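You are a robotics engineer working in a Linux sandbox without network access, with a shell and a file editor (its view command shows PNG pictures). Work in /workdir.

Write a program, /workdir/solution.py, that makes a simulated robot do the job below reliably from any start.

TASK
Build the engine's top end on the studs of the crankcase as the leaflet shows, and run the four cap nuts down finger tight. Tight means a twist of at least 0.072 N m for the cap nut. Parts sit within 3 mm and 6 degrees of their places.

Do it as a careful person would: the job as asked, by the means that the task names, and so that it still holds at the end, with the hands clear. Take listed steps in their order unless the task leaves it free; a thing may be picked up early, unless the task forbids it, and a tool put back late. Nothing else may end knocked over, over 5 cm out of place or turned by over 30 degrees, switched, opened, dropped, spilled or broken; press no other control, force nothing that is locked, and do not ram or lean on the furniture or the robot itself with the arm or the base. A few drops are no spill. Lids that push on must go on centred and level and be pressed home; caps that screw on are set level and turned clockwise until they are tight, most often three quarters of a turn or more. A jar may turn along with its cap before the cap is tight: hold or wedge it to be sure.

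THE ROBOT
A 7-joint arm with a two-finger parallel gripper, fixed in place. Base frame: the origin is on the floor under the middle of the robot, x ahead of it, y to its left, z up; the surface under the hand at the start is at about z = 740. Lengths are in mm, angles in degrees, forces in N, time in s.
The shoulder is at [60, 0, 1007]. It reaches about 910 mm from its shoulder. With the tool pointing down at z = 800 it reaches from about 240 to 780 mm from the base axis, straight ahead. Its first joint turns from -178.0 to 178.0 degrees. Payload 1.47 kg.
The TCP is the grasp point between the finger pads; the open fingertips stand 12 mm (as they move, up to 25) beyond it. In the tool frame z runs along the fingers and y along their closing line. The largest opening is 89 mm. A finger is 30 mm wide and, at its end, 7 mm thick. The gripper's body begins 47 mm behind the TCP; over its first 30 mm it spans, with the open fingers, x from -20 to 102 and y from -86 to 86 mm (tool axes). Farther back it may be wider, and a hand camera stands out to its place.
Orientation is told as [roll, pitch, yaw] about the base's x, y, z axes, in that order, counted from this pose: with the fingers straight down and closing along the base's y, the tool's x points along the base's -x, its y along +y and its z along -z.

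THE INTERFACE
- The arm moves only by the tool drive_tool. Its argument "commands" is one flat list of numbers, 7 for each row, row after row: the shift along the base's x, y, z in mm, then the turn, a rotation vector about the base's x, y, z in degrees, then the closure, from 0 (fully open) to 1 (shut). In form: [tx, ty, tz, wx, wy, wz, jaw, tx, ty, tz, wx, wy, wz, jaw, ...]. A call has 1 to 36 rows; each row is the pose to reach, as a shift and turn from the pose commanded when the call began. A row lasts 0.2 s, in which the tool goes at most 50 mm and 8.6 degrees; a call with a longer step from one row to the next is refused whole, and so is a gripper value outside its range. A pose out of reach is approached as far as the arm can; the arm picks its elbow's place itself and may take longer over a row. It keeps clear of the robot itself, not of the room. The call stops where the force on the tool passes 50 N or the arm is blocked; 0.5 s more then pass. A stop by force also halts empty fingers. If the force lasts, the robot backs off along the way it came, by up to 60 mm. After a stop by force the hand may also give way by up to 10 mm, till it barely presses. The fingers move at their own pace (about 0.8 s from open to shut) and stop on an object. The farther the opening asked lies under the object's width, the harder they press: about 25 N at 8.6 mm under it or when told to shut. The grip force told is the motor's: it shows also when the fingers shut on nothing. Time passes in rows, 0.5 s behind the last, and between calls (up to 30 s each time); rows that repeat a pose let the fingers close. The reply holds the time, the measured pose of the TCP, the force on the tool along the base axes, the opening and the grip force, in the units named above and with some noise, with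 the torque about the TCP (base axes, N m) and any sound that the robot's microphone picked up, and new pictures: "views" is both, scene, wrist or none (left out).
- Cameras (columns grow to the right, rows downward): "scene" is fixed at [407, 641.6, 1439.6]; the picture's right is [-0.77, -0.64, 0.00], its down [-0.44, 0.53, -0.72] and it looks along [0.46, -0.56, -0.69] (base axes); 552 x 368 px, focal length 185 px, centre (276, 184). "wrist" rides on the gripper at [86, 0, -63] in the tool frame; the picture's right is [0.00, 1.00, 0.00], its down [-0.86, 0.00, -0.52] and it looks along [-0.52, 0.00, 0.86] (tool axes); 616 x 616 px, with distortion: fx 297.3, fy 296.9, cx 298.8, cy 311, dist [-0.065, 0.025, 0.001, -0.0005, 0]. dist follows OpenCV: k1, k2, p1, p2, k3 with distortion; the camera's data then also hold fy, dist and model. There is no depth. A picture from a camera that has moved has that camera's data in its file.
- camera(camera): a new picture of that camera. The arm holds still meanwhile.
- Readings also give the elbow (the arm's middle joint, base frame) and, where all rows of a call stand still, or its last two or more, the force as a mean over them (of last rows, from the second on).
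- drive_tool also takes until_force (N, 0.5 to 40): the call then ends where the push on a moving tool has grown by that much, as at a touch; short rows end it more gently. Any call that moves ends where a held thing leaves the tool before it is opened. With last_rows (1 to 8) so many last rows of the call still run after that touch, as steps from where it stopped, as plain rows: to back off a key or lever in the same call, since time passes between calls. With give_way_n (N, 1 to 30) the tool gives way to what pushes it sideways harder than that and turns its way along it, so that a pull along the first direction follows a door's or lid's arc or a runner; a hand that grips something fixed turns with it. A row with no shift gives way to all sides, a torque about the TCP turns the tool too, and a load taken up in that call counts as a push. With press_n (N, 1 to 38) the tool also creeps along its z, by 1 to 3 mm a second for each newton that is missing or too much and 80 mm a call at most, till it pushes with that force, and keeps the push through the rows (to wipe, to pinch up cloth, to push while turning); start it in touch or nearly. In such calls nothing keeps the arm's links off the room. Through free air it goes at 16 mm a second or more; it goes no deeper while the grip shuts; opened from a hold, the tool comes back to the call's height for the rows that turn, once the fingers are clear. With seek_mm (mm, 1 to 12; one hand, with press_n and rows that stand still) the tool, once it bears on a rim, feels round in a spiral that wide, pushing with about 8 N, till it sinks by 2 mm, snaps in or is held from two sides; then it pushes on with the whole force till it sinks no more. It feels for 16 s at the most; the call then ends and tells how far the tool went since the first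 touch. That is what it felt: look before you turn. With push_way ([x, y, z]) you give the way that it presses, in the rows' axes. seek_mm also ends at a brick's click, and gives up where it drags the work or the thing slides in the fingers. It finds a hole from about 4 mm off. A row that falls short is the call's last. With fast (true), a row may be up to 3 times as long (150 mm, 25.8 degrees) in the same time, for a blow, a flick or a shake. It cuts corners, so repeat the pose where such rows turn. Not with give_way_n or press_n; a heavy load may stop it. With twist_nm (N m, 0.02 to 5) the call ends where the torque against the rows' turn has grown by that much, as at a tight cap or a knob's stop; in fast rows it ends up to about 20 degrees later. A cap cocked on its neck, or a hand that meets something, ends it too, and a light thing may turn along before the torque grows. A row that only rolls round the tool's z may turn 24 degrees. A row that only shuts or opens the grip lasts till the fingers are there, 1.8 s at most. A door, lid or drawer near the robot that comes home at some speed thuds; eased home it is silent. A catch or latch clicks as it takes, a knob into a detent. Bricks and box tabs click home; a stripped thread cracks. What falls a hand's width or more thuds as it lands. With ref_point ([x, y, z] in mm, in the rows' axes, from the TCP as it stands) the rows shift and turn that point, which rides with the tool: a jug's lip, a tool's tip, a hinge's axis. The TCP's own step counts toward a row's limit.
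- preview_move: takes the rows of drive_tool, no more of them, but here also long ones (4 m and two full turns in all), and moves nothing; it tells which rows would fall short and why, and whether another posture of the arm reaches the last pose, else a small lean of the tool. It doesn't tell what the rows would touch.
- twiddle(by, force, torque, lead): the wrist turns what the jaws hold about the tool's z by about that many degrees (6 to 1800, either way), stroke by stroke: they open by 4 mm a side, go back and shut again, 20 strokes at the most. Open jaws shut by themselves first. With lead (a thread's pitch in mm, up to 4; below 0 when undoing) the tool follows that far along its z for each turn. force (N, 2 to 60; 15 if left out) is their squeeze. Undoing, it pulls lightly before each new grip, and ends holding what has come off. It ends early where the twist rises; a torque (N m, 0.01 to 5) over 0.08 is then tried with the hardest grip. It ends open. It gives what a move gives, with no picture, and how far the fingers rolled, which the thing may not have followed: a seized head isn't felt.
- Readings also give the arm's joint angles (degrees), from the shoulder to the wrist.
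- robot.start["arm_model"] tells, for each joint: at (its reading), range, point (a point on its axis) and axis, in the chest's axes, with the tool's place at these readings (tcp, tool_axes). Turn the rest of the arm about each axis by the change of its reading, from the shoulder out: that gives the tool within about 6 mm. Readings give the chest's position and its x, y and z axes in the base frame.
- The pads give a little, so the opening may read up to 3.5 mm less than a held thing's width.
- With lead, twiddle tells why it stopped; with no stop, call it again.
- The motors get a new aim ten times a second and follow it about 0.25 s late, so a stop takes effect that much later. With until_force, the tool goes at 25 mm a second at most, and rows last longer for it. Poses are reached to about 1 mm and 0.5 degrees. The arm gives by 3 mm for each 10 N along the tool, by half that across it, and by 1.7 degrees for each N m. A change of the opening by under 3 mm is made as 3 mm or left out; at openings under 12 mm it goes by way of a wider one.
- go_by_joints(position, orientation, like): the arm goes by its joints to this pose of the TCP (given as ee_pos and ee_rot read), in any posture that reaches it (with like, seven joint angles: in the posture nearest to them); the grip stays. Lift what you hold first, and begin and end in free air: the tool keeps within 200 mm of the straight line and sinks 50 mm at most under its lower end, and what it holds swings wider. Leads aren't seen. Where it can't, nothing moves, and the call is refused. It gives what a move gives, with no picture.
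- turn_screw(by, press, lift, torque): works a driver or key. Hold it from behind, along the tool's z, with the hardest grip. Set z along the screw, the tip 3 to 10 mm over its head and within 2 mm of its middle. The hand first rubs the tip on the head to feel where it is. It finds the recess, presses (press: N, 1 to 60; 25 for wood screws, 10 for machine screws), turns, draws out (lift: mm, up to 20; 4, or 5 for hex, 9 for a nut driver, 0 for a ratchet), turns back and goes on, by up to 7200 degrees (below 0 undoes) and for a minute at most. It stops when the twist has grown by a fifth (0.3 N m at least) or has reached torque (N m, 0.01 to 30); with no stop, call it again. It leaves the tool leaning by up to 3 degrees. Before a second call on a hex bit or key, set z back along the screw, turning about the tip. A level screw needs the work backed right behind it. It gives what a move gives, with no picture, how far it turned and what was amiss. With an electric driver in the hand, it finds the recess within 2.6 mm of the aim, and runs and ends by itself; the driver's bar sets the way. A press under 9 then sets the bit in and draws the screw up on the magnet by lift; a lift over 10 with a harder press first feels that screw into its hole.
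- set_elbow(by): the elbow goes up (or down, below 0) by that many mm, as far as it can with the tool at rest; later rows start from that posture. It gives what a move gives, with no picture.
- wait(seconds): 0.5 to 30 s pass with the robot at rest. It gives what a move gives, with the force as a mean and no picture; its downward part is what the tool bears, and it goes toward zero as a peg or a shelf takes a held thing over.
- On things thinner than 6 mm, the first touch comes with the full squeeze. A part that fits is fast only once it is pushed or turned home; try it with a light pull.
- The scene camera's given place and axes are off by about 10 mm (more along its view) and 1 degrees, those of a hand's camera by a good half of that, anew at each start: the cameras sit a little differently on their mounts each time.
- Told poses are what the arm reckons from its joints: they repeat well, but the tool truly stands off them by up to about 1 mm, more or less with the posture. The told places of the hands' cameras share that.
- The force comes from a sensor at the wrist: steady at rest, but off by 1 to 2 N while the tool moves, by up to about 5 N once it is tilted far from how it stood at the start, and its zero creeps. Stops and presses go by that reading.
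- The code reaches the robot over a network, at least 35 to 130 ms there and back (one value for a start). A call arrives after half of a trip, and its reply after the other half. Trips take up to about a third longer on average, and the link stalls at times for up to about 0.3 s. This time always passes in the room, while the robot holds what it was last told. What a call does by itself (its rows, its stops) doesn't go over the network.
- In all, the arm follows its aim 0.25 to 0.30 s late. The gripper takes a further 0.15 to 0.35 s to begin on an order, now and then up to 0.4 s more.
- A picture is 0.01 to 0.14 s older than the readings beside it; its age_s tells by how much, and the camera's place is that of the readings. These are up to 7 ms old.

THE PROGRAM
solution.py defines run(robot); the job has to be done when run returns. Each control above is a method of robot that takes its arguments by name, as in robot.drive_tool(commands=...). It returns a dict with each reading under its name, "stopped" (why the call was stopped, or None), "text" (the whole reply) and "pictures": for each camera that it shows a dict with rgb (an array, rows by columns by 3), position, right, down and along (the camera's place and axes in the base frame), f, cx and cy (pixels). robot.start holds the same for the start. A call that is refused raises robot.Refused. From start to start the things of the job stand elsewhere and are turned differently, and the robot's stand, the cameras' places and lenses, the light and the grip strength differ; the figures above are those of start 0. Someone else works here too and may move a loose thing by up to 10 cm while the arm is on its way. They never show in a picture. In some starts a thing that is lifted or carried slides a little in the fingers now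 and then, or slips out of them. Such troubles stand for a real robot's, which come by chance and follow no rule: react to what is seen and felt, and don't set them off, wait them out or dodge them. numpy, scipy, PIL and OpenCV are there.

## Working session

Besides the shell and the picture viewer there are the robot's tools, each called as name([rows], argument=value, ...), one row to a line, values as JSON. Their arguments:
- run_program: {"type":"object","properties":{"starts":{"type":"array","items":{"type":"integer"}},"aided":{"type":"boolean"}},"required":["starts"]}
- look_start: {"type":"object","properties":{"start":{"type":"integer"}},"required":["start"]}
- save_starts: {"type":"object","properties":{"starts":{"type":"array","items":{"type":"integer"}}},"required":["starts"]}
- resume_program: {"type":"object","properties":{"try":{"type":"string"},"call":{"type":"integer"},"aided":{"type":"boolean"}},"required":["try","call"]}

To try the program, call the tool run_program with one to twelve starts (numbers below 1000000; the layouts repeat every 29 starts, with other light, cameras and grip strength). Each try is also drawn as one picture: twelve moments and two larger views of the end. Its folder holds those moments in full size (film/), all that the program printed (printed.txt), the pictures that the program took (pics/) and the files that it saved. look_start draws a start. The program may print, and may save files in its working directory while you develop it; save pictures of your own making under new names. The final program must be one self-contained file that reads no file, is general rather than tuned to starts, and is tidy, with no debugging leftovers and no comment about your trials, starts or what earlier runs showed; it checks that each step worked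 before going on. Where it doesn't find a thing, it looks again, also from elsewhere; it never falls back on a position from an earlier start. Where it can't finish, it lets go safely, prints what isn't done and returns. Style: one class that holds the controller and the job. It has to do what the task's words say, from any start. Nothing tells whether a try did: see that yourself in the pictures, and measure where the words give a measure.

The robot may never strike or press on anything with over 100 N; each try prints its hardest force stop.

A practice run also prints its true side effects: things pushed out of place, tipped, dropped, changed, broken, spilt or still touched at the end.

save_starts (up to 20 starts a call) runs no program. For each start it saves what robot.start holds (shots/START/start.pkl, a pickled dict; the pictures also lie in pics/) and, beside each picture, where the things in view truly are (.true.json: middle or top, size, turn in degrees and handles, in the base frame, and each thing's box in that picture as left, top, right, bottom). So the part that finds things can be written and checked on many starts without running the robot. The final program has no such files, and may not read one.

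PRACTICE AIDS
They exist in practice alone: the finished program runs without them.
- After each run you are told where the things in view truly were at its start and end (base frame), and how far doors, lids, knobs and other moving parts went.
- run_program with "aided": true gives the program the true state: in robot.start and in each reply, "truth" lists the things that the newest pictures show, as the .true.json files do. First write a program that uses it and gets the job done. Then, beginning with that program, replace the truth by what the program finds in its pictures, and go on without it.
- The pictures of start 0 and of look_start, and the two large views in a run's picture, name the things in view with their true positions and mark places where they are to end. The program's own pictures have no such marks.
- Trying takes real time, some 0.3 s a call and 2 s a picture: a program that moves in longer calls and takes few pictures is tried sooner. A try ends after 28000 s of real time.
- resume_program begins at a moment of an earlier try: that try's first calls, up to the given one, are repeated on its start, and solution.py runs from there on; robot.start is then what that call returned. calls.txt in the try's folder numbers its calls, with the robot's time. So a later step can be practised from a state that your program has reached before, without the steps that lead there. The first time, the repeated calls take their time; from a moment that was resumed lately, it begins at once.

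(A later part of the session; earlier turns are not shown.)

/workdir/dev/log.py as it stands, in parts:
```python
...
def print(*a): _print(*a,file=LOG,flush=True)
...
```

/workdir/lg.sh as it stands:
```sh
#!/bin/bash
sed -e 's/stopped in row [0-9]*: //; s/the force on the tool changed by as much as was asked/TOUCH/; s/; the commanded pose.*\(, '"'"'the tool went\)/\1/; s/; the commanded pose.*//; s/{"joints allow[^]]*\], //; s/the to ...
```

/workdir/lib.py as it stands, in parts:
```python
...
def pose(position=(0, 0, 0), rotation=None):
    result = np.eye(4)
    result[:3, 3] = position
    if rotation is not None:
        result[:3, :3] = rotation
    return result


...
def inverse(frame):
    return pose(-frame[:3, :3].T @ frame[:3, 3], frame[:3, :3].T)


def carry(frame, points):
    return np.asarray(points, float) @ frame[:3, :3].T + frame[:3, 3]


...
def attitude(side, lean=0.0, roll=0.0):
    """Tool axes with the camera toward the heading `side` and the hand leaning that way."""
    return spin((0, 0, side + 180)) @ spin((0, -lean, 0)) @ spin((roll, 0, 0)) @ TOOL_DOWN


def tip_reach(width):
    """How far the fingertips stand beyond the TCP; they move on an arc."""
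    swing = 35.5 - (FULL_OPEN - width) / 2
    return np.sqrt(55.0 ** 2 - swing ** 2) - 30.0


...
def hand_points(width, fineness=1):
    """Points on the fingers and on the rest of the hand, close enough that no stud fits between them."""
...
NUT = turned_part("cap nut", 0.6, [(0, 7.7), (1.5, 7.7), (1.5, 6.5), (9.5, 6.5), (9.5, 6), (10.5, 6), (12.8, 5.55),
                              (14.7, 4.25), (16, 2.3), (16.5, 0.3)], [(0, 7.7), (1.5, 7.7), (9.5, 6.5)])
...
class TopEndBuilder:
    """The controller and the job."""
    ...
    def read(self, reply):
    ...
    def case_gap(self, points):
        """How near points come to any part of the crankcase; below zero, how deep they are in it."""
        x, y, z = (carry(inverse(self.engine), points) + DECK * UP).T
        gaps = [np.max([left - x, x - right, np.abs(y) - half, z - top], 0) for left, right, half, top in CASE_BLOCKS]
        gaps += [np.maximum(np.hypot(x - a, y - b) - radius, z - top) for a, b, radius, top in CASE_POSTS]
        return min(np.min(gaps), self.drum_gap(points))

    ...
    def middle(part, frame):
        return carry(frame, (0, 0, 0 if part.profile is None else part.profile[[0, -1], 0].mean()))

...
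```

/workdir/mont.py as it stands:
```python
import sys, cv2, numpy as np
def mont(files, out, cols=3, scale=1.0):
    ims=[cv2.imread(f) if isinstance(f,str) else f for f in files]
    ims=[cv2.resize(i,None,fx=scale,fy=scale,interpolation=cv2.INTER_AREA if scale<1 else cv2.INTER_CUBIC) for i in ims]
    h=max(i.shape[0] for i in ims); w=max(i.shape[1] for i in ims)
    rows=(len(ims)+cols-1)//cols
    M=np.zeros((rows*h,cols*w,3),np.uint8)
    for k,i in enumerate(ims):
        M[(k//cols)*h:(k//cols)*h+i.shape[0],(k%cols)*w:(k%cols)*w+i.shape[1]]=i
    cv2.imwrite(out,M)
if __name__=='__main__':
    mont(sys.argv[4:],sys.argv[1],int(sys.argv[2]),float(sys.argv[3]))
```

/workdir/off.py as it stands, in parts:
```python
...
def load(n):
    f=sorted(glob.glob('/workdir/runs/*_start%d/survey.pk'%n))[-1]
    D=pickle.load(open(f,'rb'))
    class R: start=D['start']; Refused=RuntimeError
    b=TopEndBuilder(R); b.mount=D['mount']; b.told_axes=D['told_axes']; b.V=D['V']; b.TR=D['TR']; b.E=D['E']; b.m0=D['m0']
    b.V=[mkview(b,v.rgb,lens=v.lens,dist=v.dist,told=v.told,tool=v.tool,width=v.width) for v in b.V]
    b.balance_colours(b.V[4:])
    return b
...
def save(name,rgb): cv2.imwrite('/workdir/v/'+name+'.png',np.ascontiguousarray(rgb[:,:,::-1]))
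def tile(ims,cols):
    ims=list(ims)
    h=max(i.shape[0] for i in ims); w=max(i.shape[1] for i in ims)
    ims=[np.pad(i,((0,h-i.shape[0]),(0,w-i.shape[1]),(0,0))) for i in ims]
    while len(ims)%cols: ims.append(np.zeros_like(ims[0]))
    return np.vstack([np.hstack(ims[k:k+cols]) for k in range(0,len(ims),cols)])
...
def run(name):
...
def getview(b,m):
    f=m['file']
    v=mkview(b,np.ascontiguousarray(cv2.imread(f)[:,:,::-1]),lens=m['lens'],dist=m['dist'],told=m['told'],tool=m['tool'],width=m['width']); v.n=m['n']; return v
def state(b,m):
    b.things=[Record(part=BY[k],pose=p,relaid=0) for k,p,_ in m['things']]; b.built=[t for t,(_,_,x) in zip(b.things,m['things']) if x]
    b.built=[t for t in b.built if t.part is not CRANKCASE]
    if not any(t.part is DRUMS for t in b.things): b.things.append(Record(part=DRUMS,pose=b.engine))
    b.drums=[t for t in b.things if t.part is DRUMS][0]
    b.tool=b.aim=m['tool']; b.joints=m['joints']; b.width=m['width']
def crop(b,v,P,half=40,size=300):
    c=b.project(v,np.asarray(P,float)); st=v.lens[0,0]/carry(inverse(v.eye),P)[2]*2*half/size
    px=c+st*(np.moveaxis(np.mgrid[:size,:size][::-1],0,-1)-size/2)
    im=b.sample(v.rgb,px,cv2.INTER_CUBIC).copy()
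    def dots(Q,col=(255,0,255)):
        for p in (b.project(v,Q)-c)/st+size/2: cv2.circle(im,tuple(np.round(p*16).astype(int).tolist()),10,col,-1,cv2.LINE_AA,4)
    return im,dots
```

View /workdir/v/a.png

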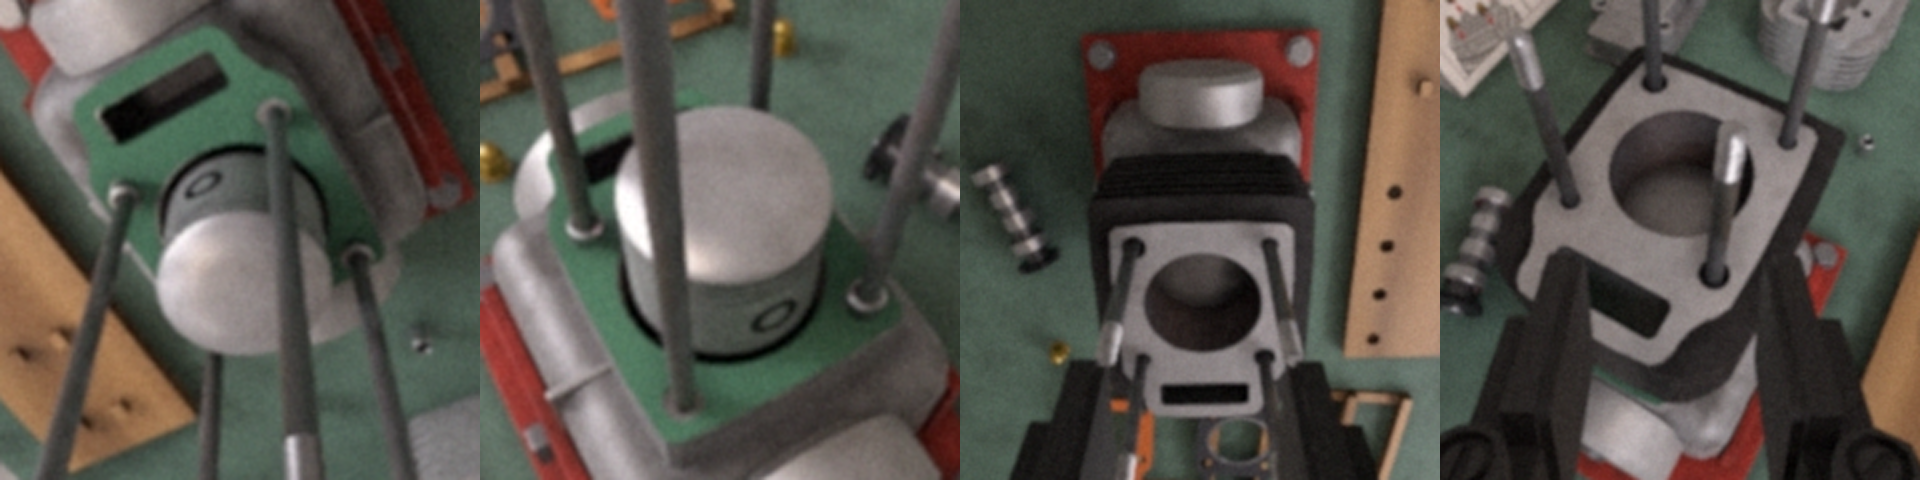

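```bash
cd /workdir && for n in 70 64 65 67 71 74 59; do echo "### $n"; ./lg.sh runs/041_start$n/log.txt | awk '/== cap nut/&&n==59{exit} {print}' n=$n | grep -v "TOUCH\|twist at the wrist" | grep -i "trying again\|rubbed\|pressing\|DRAG\|shut in\|examined False\|examined None\|#[0-9]* drive\|swing\|Trace\|real .* cpu" | cut -c1-140; done
```

```text
### 70
 622   examined False e [2.3 0.1 7.2] tilt 8/0 yaw 0.2
the fire ring gasket has stuck over its seat; trying again
 622   pressing z 930.6 lean 55
real 3040 cpu 146 MB 305
### 64
      #65 drive z1045.9 F[0.1, -0.3, 0.3] w0.0 the held thing left the tool
the dowel has left the fingers; trying again
      #544 drive z988.9 F[-5.4, -3.5, 7.6] w15.9 None 'went': [1.8, 0.3, -1.6]}
      #652 drive z1043.4 F[0.0, 0.3, 0.3] w0.0 the held thing left the tool
the cap nut has left the fingers; trying again
      #777 drive z971.7 F[0.2, -0.3, 0.5] w0.0 the held thing left the tool
the cap nut has left the fingers; trying again
2074   swing refused
real 3713 cpu 189 MB 351
### 65
 701   examined False e [-0.5  0.   4.2] tilt 6/0 yaw 1.8
the fire ring gasket has stuck over its seat; trying again
 701   pressing z 930.6 lean 55
 727   rubbed z 936.1 -> 930.0 [-0.8  0.8  3.8]
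real 3432 cpu 144 MB 302
### 67
  91 shut in cap nut [-92, -95, 8] r497
 130   DRAG cap nut [-92, -94, 8] r498 [3. 0. 0.] [0. 0.]
 148   rubbed z 780.7 -> 780.2 [-1.8  0.5  4.2]
 207   examined None e [128.7 -41.6 -92. ] tilt 0/0
the dowel has been moved; trying again
the camshaft is not where it was seen; trying again
real 3459 cpu 203 MB 335
### 71
 476   examined False e [ 0.2 -0.3  8. ] tilt 4/0
the dowel has stuck over its seat; trying again
the cap nut has left the fingers; trying again
      #761 drive z1043.7 F[-0.2, -0.3, 0.6] w0.0 the held thing left the tool
1704   examined False e [ 0.1 -0.1  6.2] tilt 0/0
the cap nut does not run down; trying again
the cap nut does not run down; trying again
      #872 drive z1031.1 F[0.2, -0.6, 1.0] w0.0 the held thing left the tool
the cap nut has left the fingers; trying again
real 4028 cpu 189 MB 307
### 74
the camshaft has been moved; trying again
the cap nut has been moved; trying again
real 3089 cpu 139 MB 332
### 59
  89 shut in cap nut [65, -50, 8] r470
the cap nut does not come free; trying again
the dowel has been moved; trying again
```

```bash
cd /workdir && ./lg.sh runs/041_start71/log.txt | awk '$1>=455 && $1<=530' | cut -c1-120; echo ...; ./lg.sh runs/041_start71/log.txt | awk '/== cap nut/{n++} n>=1' | grep -v "stock\|confirm\|inspect" | sed -n 1,62p | cut -c1-135; echo "## 70";  ./lg.sh runs/041_start70/log.txt | grep -A5 "stuck over"; echo "## 67";  ./lg.sh runs/041_start67/log.txt | sed -n 2,16p
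```

```text
 463   lowered to +0.2 [ 0.8 -0.1  0.1]
 476   fitted 0.88 [0. 0. 8.] tilt 0.0
 476   examined False e [ 0.2 -0.3  8. ] tilt 4/0
 476   take dowel lean 30 roll 0 open 23 cost 5.9 seat 
 504   held w10.1
 508   inspect [0. 0. 0.] [0. 0. 0.] e [-0.6  0.7 -0.2] tilt 1/0
 519   lowered to +0.2 [ 1.5  0.9 -0.5]
...
 924 == cap nut #534 real 1224
 954   locate cap nut [17, -110, 13] r429 moved 0.8 e [-0.4 -0.  -1. ] tilt 0/0
 954   take cap nut lean -0 roll 0 open 20 cost 2.8 seat 
 979   held w12.0
      #563 drive z1020.1 F[0.5, -0.1, 0.6] w12.0 TOUCH
      #573 twidd z1011.8 F[0.5, -0.3, 0.6] w19.6 the twist at the wrist rose to the torque asked for {'fingers rolled': 2.0, 'strokes':
1159   tight at -1.1
1171   fitted 0.84 [-0.5 -0.2  0. ] tilt 0.0
1171   examined True e [ 0.2 -0.3  0.2] tilt 0/0
1171 == cap nut #582 real 1614
1189   locate cap nut [-129, 27, 0] r585 moved 0.4 e [ 0.1  0.5 -0.2] tilt 0/0
1189   take cap nut lean 12 roll 0 open 26 cost 8.0 PARK 
1210   held w14.1
1230   parked cap nut [208, -28, 0] r546
1241   locate cap nut [208, -28, 0] r545 moved 0.6 e [-0.1  0.3 -0.5] tilt 0/0
1241   take cap nut lean -0 roll 0 open 26 cost 0.0 seat 
1262   held w14.1
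      #651 twidd z1013.1 F[0.2, -0.2, 0.8] w21.7 the twist at the wrist rose to the torque asked for {'fingers rolled': 31.0, 'strokes'
1440   tight at +0.2
1451   fitted 0.81 [-0.4 -0.7  0. ] tilt 0.0
1451   examined True e [-0.4 -0.   0.2] tilt 0/0
1451 == cap nut #660 real 2016
1464   locate cap nut [154, 53, 8] r608 moved 0.5 e [ 0.2 -0.3 -0.8] tilt 101/98
1464   take cap nut lean -0 roll 0 open 29 cost 12.1 PARK 
1493   held w17.3
1520   parked cap nut [-119, -147, 17] r416
1550   locate cap nut [-116, -145, 20] r416 moved 4.5 e [-0.6  0.7 -1.2] tilt 101/98
1550   take cap nut lean -0 roll 0 open 29 cost 18.5 PARK 
1572   held w17.3
      #728 drive z790.2 F[2.7, 0.8, -1.8] w17.3 TOUCH
1589   parked cap nut [-116, -147, 16] r415
1606   locate cap nut [-182, 98, 7] r668 moved 10.6 e [-0.1 -1.3  0. ] tilt 32/0
1606   take cap nut lean -0 roll 0 open 26 cost 2.1 seat 
1628   held w12.3
      #760 drive z1031.5 F[0.5, 0.0, 5.6] w0.0 TOUCH
the cap nut has left the fingers; trying again
      #761 drive z1043.7 F[-0.2, -0.3, 0.6] w0.0 the held thing left the tool
1704   fitted 0.79 [ 0.   0.  -1.5] tilt 180.0
1704   examined False e [ 0.1 -0.1  6.2] tilt 0/0
      #809 twidd z1011.8 F[0.1, -0.2, 1.1] w19.2 the twist at the wrist rose to the torque asked for {'fingers rolled': 11.0, 'strokes'
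      #810 twidd z1013.7 F[0.3, -0.4, 0.9] w19.2 None {'fingers rolled': -900.0, 'strokes': 6}
the cap nut does not run down; trying again
      #864 twidd z1016.7 F[0.1, -0.5, 1.1] w21.3 the twist at the wrist rose to the torque asked for {'fingers rolled': 177.0, 'strokes
      #865 twidd z1019.0 F[0.0, -0.3, 1.1] w19.2 None {'fingers rolled': -840.0, 'strokes': 6}
the cap nut does not run down; trying again
      #872 drive z1031.1 F[0.2, -0.6, 1.0] w0.0 the held thing left the tool
the cap nut has left the fingers; trying again
2341   fitted 0.85 [ 0.4 -1.1  0.8] tilt 0.0
2341   examined True e [ 0.1 -0.1  2.2] tilt 0/0
      #942 twidd z1011.4 F[0.5, -0.3, 0.7] w19.6 the twist at the wrist rose to the torque asked for {'fingers rolled': 86.0, 'strokes'
2433   tight at -1.5
2451   fitted 0.82 [ 0.2 -0.5  0. ] tilt 0.0
2451   examined True e [ 0.1 -0.1  0.2] tilt 0/0
2451 == cap nut #952 real 3370
2461   locate cap nut [-228, -149, 8] r462 moved 0.8 e [-0.4 -0.2  0.2] tilt 110/98
2461   take cap nut lean -55 roll -6 open 22 cost 21.8 PARK 
2494   held w12.0
2514   parked cap nut [-117, -145, 14] r417
2522   locate cap nut [-117, -145, 12] r416 moved 1.7 e [ 0.1  0.3 -0.8] tilt 0/0
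2522   take cap nut lean -0 roll 0 open 26 cost 0.0 seat 
2542   held w12.0
      #1032 twidd z1012.8 F[0.1, -0.2, 0.4] w19.6 the twist at the wrist rose to the torque asked for {'fingers rolled': 1.0, 'strokes'
## 70
the fire ring gasket has stuck over its seat; trying again
 622   pressing z 930.6 lean 55
 656   fitted 0.74 [ 0.8  0.2 -0.3] tilt 0.4
 656   examined True e [0.9 1.5 0.2] tilt 0/0 yaw -0.8
 656 == head #356 real 931
 675   locate head [244, -9, 52] r742 moved 1.1 e [ 1.8 -0.7  0.1] tilt 0/0 yaw -0.0
## 67
  91 stock bk0.99 rk0.78 bl1.00 hd0.99 cr0.95 bt0.91 ft0.92 ct0.95 ct0.62 ct0.90 ct0.86 ct0.84 ct0.75 dl0.72 dl0.72 dl0.73
  91 engine [339.6 480.3 840. ] -45.07
  91 shut in cap nut [-92, -95, 8] r497
 130   locate cap nut [-92, -94, 8] r498 moved 1.8 e [-1.4  1.6  1. ] tilt 0/98
 130   DRAG cap nut [-92, -94, 8] r498 [3. 0. 0.] [0. 0.]
      #55 drive z780.7 F[-0.1, 0.5, 0.3] w0.0 TOUCH
 148   rubbed z 780.7 -> 780.2 [-1.8  0.5  4.2]
 159   locate cap nut [-84, -95, 0] r493 moved 11.3 e [-0.6  0.5 -0.2] tilt 0/0
 159 == dowel #63 real 404
 183   fitted 0.21 [0. 0. 5.] tilt 0.0
 194   fitted -0.29 [0. 0. 6.] tilt 0.0
 201   fitted -0.19 [ 0.  0. 10.] tilt 0.0
 207   fitted 0.17 [0. 0. 6.] tilt 0.0
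 207   examined None e [128.7 -41.6 -92. ] tilt 0/0
 224   locate dowel [-130, -46, 0] r557 moved 0.6 e [-0.7  0.3  0.4] tilt 0/1
```

```bash
cd /workdir && cat > /tmp/a1.py <<'E'
from off import *
b=run('041_start59'); P=np.array([479,-214,756.]); 
ms=[m for m in b.M if m['tag']=='locate' and m['n']>921]
ims=[]
for m in ms[:12]:
    v=getview(b,m); state(b,m); I=b.middle(NUT,m['info'][1])
    im,d=crop(b,v,I,60,240); ims.append(im); print(m['n'],carry(inverse(b.area),I).round(),(carry(inverse(b.engine),v.eye[:3,3])).round())
save('a',tile(ims,6))
for m in b.M:
    if m['tag']=='scan' and m['n']>921: pass
E
python3 -c "exec(open('/tmp/a1.py').read())"; grep stock runs/041_start59/log.txt | cut -c1-100 | tail -14
```

```text
924 [ 65. -50.  16.] [ 170. -127.  150.]
929 [ 65. -50.  16.] [ -54. -106.  150.]
933 [ 65. -50.  16.] [246.  32.  91.]
963 [ 65. -50.  16.] [ 167. -131.  150.]
968 [ 65. -50.  16.] [ -56. -102.  150.]
972 [ 65. -50.  16.] [159.  73. 197.]
1002 [ 65. -49.  16.] [ 171. -126.  150.]
1006 [ 65. -49.  16.] [ -54. -107.  150.]
1010 [ 65. -49.  16.] [244.  33.  92.]
1035 [ 65. -50.  16.] [ 169. -128.  150.]
1040 [ 65. -50.  16.] [ -54. -104.  150.]
1044 [ 65. -50.  16.] [246.  30.  92.]
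1691 stock bk0.89 rk0.70 ct0.88 ct0.72 ct0.73
2291 stock bk0.94 rk0.73 ct0.68
2380 stock bk0.92 rk0.71 ct0.70
2458 stock bk0.99 rk0.77 ct0.68
2547 stock bk0.87 rk0.79
2632 stock bk0.89 rk0.80 ct0.64
2727 stock bk0.81 rk0.80
2818 stock bk0.99 rk0.76 ct0.70
2928 stock bk0.89 rk0.69 ct0.71
3018 stock bk0.96 rk0.70 ct0.67
3103 stock bk0.89 rk0.73 ct0.66
3185 stock bk0.99 rk0.74 ct0.67
3275 stock bk0.92 rk0.81 ct0.63
3354 stock bk0.99 rk0.72 ct0.70
```

View /workdir/v/a.png

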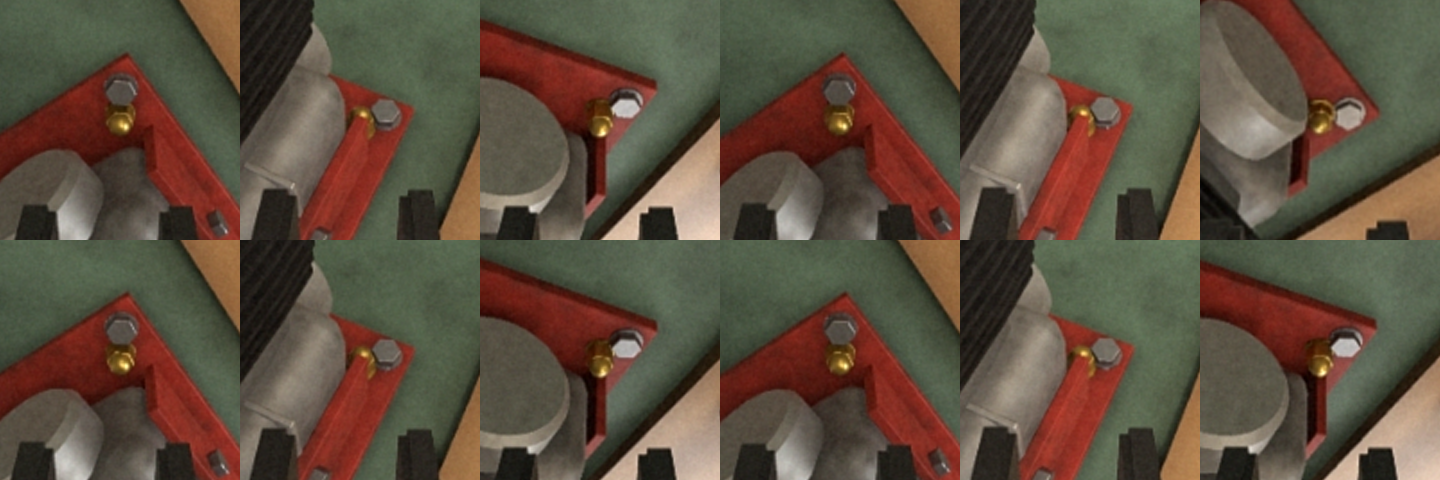

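```bash
cd /workdir && cat > /tmp/a2.py <<'E'
import glob,re,pickle,numpy as np
for d in sorted(glob.glob('runs/0[234]*')):
    try: L=open(d+'/moves.txt').read().split('\n'); E=pickle.load(open(d+'/meta.pk','rb'))['engine']
    except Exception: continue
    if E is None: continue
    rows=[]
    for l in L:
        m=re.match(r'(\d+) (\w+) (\d+) (\{.*?\}) t ([\d.]+) (\[.*?\]) (\[.*?\]) F (\[.*?\]) w ([\d.]+) ([\d.]+)',l)
        if m: rows.append([int(m[1]),m[2],float(m[5]),np.array(eval(m[6])),float(m[9]),float(m[10]),''])
        elif 'left the tool' in l and rows: rows[-1][6]='left'
    for i,r in enumerate(rows):
        if r[6]:
            j=i-1
            while j>0 and rows[j][5]>5: j-=1
            k=i-1
            while rows[k][4]<3: k-=1
            e=lambda p:np.round(E[:3,:3].T@(p-E[:3,3])).astype(int).tolist()
            print(d[5:],r[0],'w',rows[k][4],'dt %.0f'%(r[2]-rows[j+1][2]),'calls',i-j,'from',e(rows[j+1][3]),'prev',e(rows[i-1][3]),'at',e(r[3]))
E
python3 /tmp/a2.py
```

```text
028_start0 187 w 25.6 dt 2 calls 3 from [234, -120, -15] prev [234, -120, -15] at [234, -120, 10]
028_start0 596 w 13.6 dt 10 calls 6 from [-270, 124, -72] prev [-270, 124, 52] at [177, 114, 53]
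033_start1 452 w 26.8 dt 3 calls 3 from [228, 77, -39] prev [228, 77, -39] at [228, 78, -13]
033_start1 693 w 12.0 dt 19 calls 9 from [-285, 81, -72] prev [200, -56, 29] at [199, -57, -47]
033_start1 814 w 15.2 dt 3 calls 3 from [192, -135, -71] prev [192, -135, -71] at [192, -135, -46]
033_start8 340 w 74.0 dt 3 calls 3 from [-275, -41, -67] prev [-275, -41, -67] at [-275, -41, -42]
036_start12 25 w 16.0 dt 4 calls 4 from [176, 116, -66] prev [176, 116, -42] at [176, 116, -17]
037_start47 116 w 9.9 dt 14 calls 8 from [65, -222, -72] prev [-4, -160, 72] at [-4, -160, 17]
041_start64 65 w 10.0 dt 11 calls 7 from [230, -103, -71] prev [225, -107, 204] at [53, 18, 206]
041_start64 652 w 13.7 dt 7 calls 6 from [-201, 140, -71] prev [-202, 139, 28] at [-201, 140, 203]
041_start64 777 w 13.7 dt 7 calls 6 from [-202, 140, -72] prev [-202, 140, 29] at [-202, 140, 132]
041_start71 761 w 12.3 dt 17 calls 12 from [-191, 89, -62] prev [28, -25, 192] at [28, -27, 204]
041_start71 872 w 12.0 dt 2 calls 3 from [28, -27, 179] prev [28, -27, 179] at [28, -28, 191]
```

```bash
cd /workdir
cat > /tmp/roll.py <<'E'
import sys; sys.path.insert(0,'/workdir')
from off import *
b=TopEndBuilder.__new__(TopEndBuilder); b.engine=pose((0,0,100))
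xd,yd=float(sys.argv[1]),float(sys.argv[2]); R=5
def tipcloud(w):
    t=tip_reach(w); P=[]
    for s in (1,-1):
        for x in np.arange(-15,15.1,.5):
            for y in (0,7): P+= [(x,s*(w/2+y),t-z) for z in (0,2,4,6,8,10,12,14)]
        for x in (-15,15):
            for y in np.arange(0,7.1,.5): P+= [(x,s*(w/2+y),t-z) for z in np.arange(0,15.1,1)]
    return np.array(P)
res=[]
for w in (0,24,44):
  H=np.vstack(hand_points(w,1)); Hf=np.vstack(hand_points(w,2)); C=tipcloud(w)
  for yaw,lean,roll in itertools.product(range(0,91,15),range(0,31,6),range(-36,37,6)):
   for end in (1,-1):
    A=attitude(90+yaw+90-90*end,end*lean,roll)
    if A[0,2]<-.02 or A[1,2]>.02: continue
    for fs,fy in itertools.product((1,-1),(0,7)):
      if w==0 and fy==0: continue
      c=np.array([-15*end,fs*(w/2+fy),tip_reach(w)])
      # must be the corner of that finger nearest the face
      oth=np.array([-15*end,fs*(w/2+7-fy),tip_reach(w)])
      if (A@c)[0]<(A@oth)[0]-.5: continue
      for z in (11,14,17,20):
        ok=None
        for behind in (-2,0,2,4,6,8,10):
          Ts=[pose(np.array([x,yd-behind+s,z])-A@c,A) for x,s in((xd-R-2,0),(-76,0),(-76,7))]
          if min(b.case_gap(carry(T,H)) for T in Ts)<0.5: break
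          ok=(behind,Ts)
        if not ok: continue
        behind,Ts=ok
        P=carry(Ts[0],C); P=P[P[:,2]<23.5]; out=[]
        for rel in np.arange(0,10,1.):
          dy=P[:,1]+rel-yd; m=np.abs(dy)<R
          if not m.any(): break
          g=P[m,0]+np.sqrt(R*R-dy[m]**2); near=g>g.max()-.1; ny=-np.mean(dy[m][near])/R
          if ny<-.15: break
          out.append((ny,P[m,2][near].min()))
        if len(out)>=3 and min(b.case_gap(carry(T,Hf)) for T in Ts)>0.2: res.append((len(out)-.4*max(out[0][1]-14,0),len(out),round(out[0][0],2),round(out[0][1],1),round(out[-1][1],1),dict(w=w,yaw=yaw,lean=lean,roll=roll,end=end,fs=fs,fy=fy,z=z,behind=behind)))
res.sort(key=first,reverse=True)
for r in res[:14]: print(*r)
E
(timeout 550 python3 /tmp/roll.py -76 40 > /tmp/r1.txt &  timeout 550 python3 /tmp/roll.py -73 45 > /tmp/r2.txt; wait); cat /tmp/r1.txt; echo; cat /tmp/r2.txt
```

```text
10.0 10 0.01 11.0 16.9 {'w': 0, 'yaw': 90, 'lean': 0, 'roll': -36, 'end': 1, 'fs': 1, 'fy': 7, 'z': 11, 'behind': 0}
10.0 10 0.01 11.0 16.9 {'w': 0, 'yaw': 90, 'lean': 0, 'roll': 36, 'end': -1, 'fs': -1, 'fy': 7, 'z': 11, 'behind': 0}
9.647328848624515 10 -0.0 14.9 21.3 {'w': 0, 'yaw': 90, 'lean': 0, 'roll': -36, 'end': 1, 'fs': 1, 'fy': 7, 'z': 14, 'behind': -2}
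9.647328848624515 10 -0.0 14.9 21.3 {'w': 0, 'yaw': 90, 'lean': 0, 'roll': 36, 'end': -1, 'fs': -1, 'fy': 7, 'z': 14, 'behind': -2}
9.0 9 0.01 12.6 14.8 {'w': 44, 'yaw': 90, 'lean': 0, 'roll': -36, 'end': 1, 'fs': -1, 'fy': 0, 'z': 11, 'behind': 2}
9.0 9 0.01 13.6 14.0 {'w': 44, 'yaw': 90, 'lean': 0, 'roll': -30, 'end': 1, 'fs': -1, 'fy': 0, 'z': 11, 'behind': 2}
9.0 9 0.01 13.6 14.0 {'w': 44, 'yaw': 90, 'lean': 0, 'roll': 30, 'end': -1, 'fs': 1, 'fy': 0, 'z': 11, 'behind': 2}
9.0 9 0.01 12.6 14.8 {'w': 44, 'yaw': 90, 'lean': 0, 'roll': 36, 'end': -1, 'fs': 1, 'fy': 0, 'z': 11, 'behind': 2}
9.0 9 0.16 11.8 14.5 {'w': 44, 'yaw': 90, 'lean': 6, 'roll': -36, 'end': 1, 'fs': -1, 'fy': 0, 'z': 11, 'behind': 2}
9.0 9 0.13 11.9 13.7 {'w': 44, 'yaw': 90, 'lean': 6, 'roll': -30, 'end': 1, 'fs': -1, 'fy': 0, 'z': 11, 'behind': 2}
9.0 9 0.13 11.9 13.7 {'w': 44, 'yaw': 90, 'lean': 6, 'roll': 30, 'end': -1, 'fs': 1, 'fy': 0, 'z': 11, 'behind': 2}
9.0 9 0.16 11.8 14.5 {'w': 44, 'yaw': 90, 'lean': 6, 'roll': 36, 'end': -1, 'fs': 1, 'fy': 0, 'z': 11, 'behind': 2}
9.0 9 0.3 14.0 16.7 {'w': 44, 'yaw': 90, 'lean': 12, 'roll': -30, 'end': 1, 'fs': -1, 'fy': 0, 'z': 14, 'behind': 2}
9.0 9 0.3 14.0 16.7 {'w': 44, 'yaw': 90, 'lean': 12, 'roll': 30, 'end': -1, 'fs': 1, 'fy': 0, 'z': 14, 'behind': 2}

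8.8 10 0.01 17.0 21.7 {'w': 0, 'yaw': 90, 'lean': 0, 'roll': -30, 'end': 1, 'fs': 1, 'fy': 7, 'z': 17, 'behind': 0}
8.8 10 0.01 17.0 21.7 {'w': 0, 'yaw': 90, 'lean': 0, 'roll': 30, 'end': -1, 'fs': -1, 'fy': 7, 'z': 17, 'behind': 0}
8.8 10 0.03 17.0 21.5 {'w': 0, 'yaw': 90, 'lean': 6, 'roll': -30, 'end': 1, 'fs': 1, 'fy': 7, 'z': 17, 'behind': 0}
8.8 10 0.03 17.0 21.5 {'w': 0, 'yaw': 90, 'lean': 6, 'roll': 30, 'end': -1, 'fs': -1, 'fy': 7, 'z': 17, 'behind': 0}
8.638196601125008 10 -0.03 17.4 21.4 {'w': 0, 'yaw': 90, 'lean': 6, 'roll': -24, 'end': 1, 'fs': 1, 'fy': 7, 'z': 17, 'behind': -2}
8.638196601125008 10 -0.03 17.4 21.4 {'w': 0, 'yaw': 90, 'lean': 6, 'roll': 24, 'end': -1, 'fs': -1, 'fy': 7, 'z': 17, 'behind': -2}
8.55595801415452 10 -0.01 17.6 21.5 {'w': 0, 'yaw': 90, 'lean': 0, 'roll': -24, 'end': 1, 'fs': 1, 'fy': 7, 'z': 17, 'behind': -2}
8.15278640450004 10 0.02 18.6 21.4 {'w': 0, 'yaw': 90, 'lean': 0, 'roll': -36, 'end': 1, 'fs': 1, 'fy': 7, 'z': 17, 'behind': 2}
8.15278640450004 10 0.02 18.6 21.4 {'w': 0, 'yaw': 90, 'lean': 0, 'roll': 36, 'end': -1, 'fs': -1, 'fy': 7, 'z': 17, 'behind': 2}
7.478165954147632 9 0.16 17.8 20.5 {'w': 0, 'yaw': 90, 'lean': 6, 'roll': -36, 'end': 1, 'fs': 1, 'fy': 7, 'z': 17, 'behind': 2}
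7.478165954147632 9 0.16 17.8 20.5 {'w': 0, 'yaw': 90, 'lean': 6, 'roll': 36, 'end': -1, 'fs': -1, 'fy': 7, 'z': 17, 'behind': 2}
7.304157919919051 10 0.03 20.7 18.8 {'w': 44, 'yaw': 90, 'lean': 0, 'roll': -36, 'end': 1, 'fs': -1, 'fy': 7, 'z': 20, 'behind': 10}
7.304157919919051 10 0.03 20.7 18.8 {'w': 44, 'yaw': 90, 'lean': 0, 'roll': 36, 'end': -1, 'fs': 1, 'fy': 7, 'z': 20, 'behind': 10}
7.278958256061253 10 0.31 20.8 19.2 {'w': 44, 'yaw': 90, 'lean': 6, 'roll': -24, 'end': 1, 'fs': -1, 'fy': 7, 'z': 20, 'behind': 10}
```

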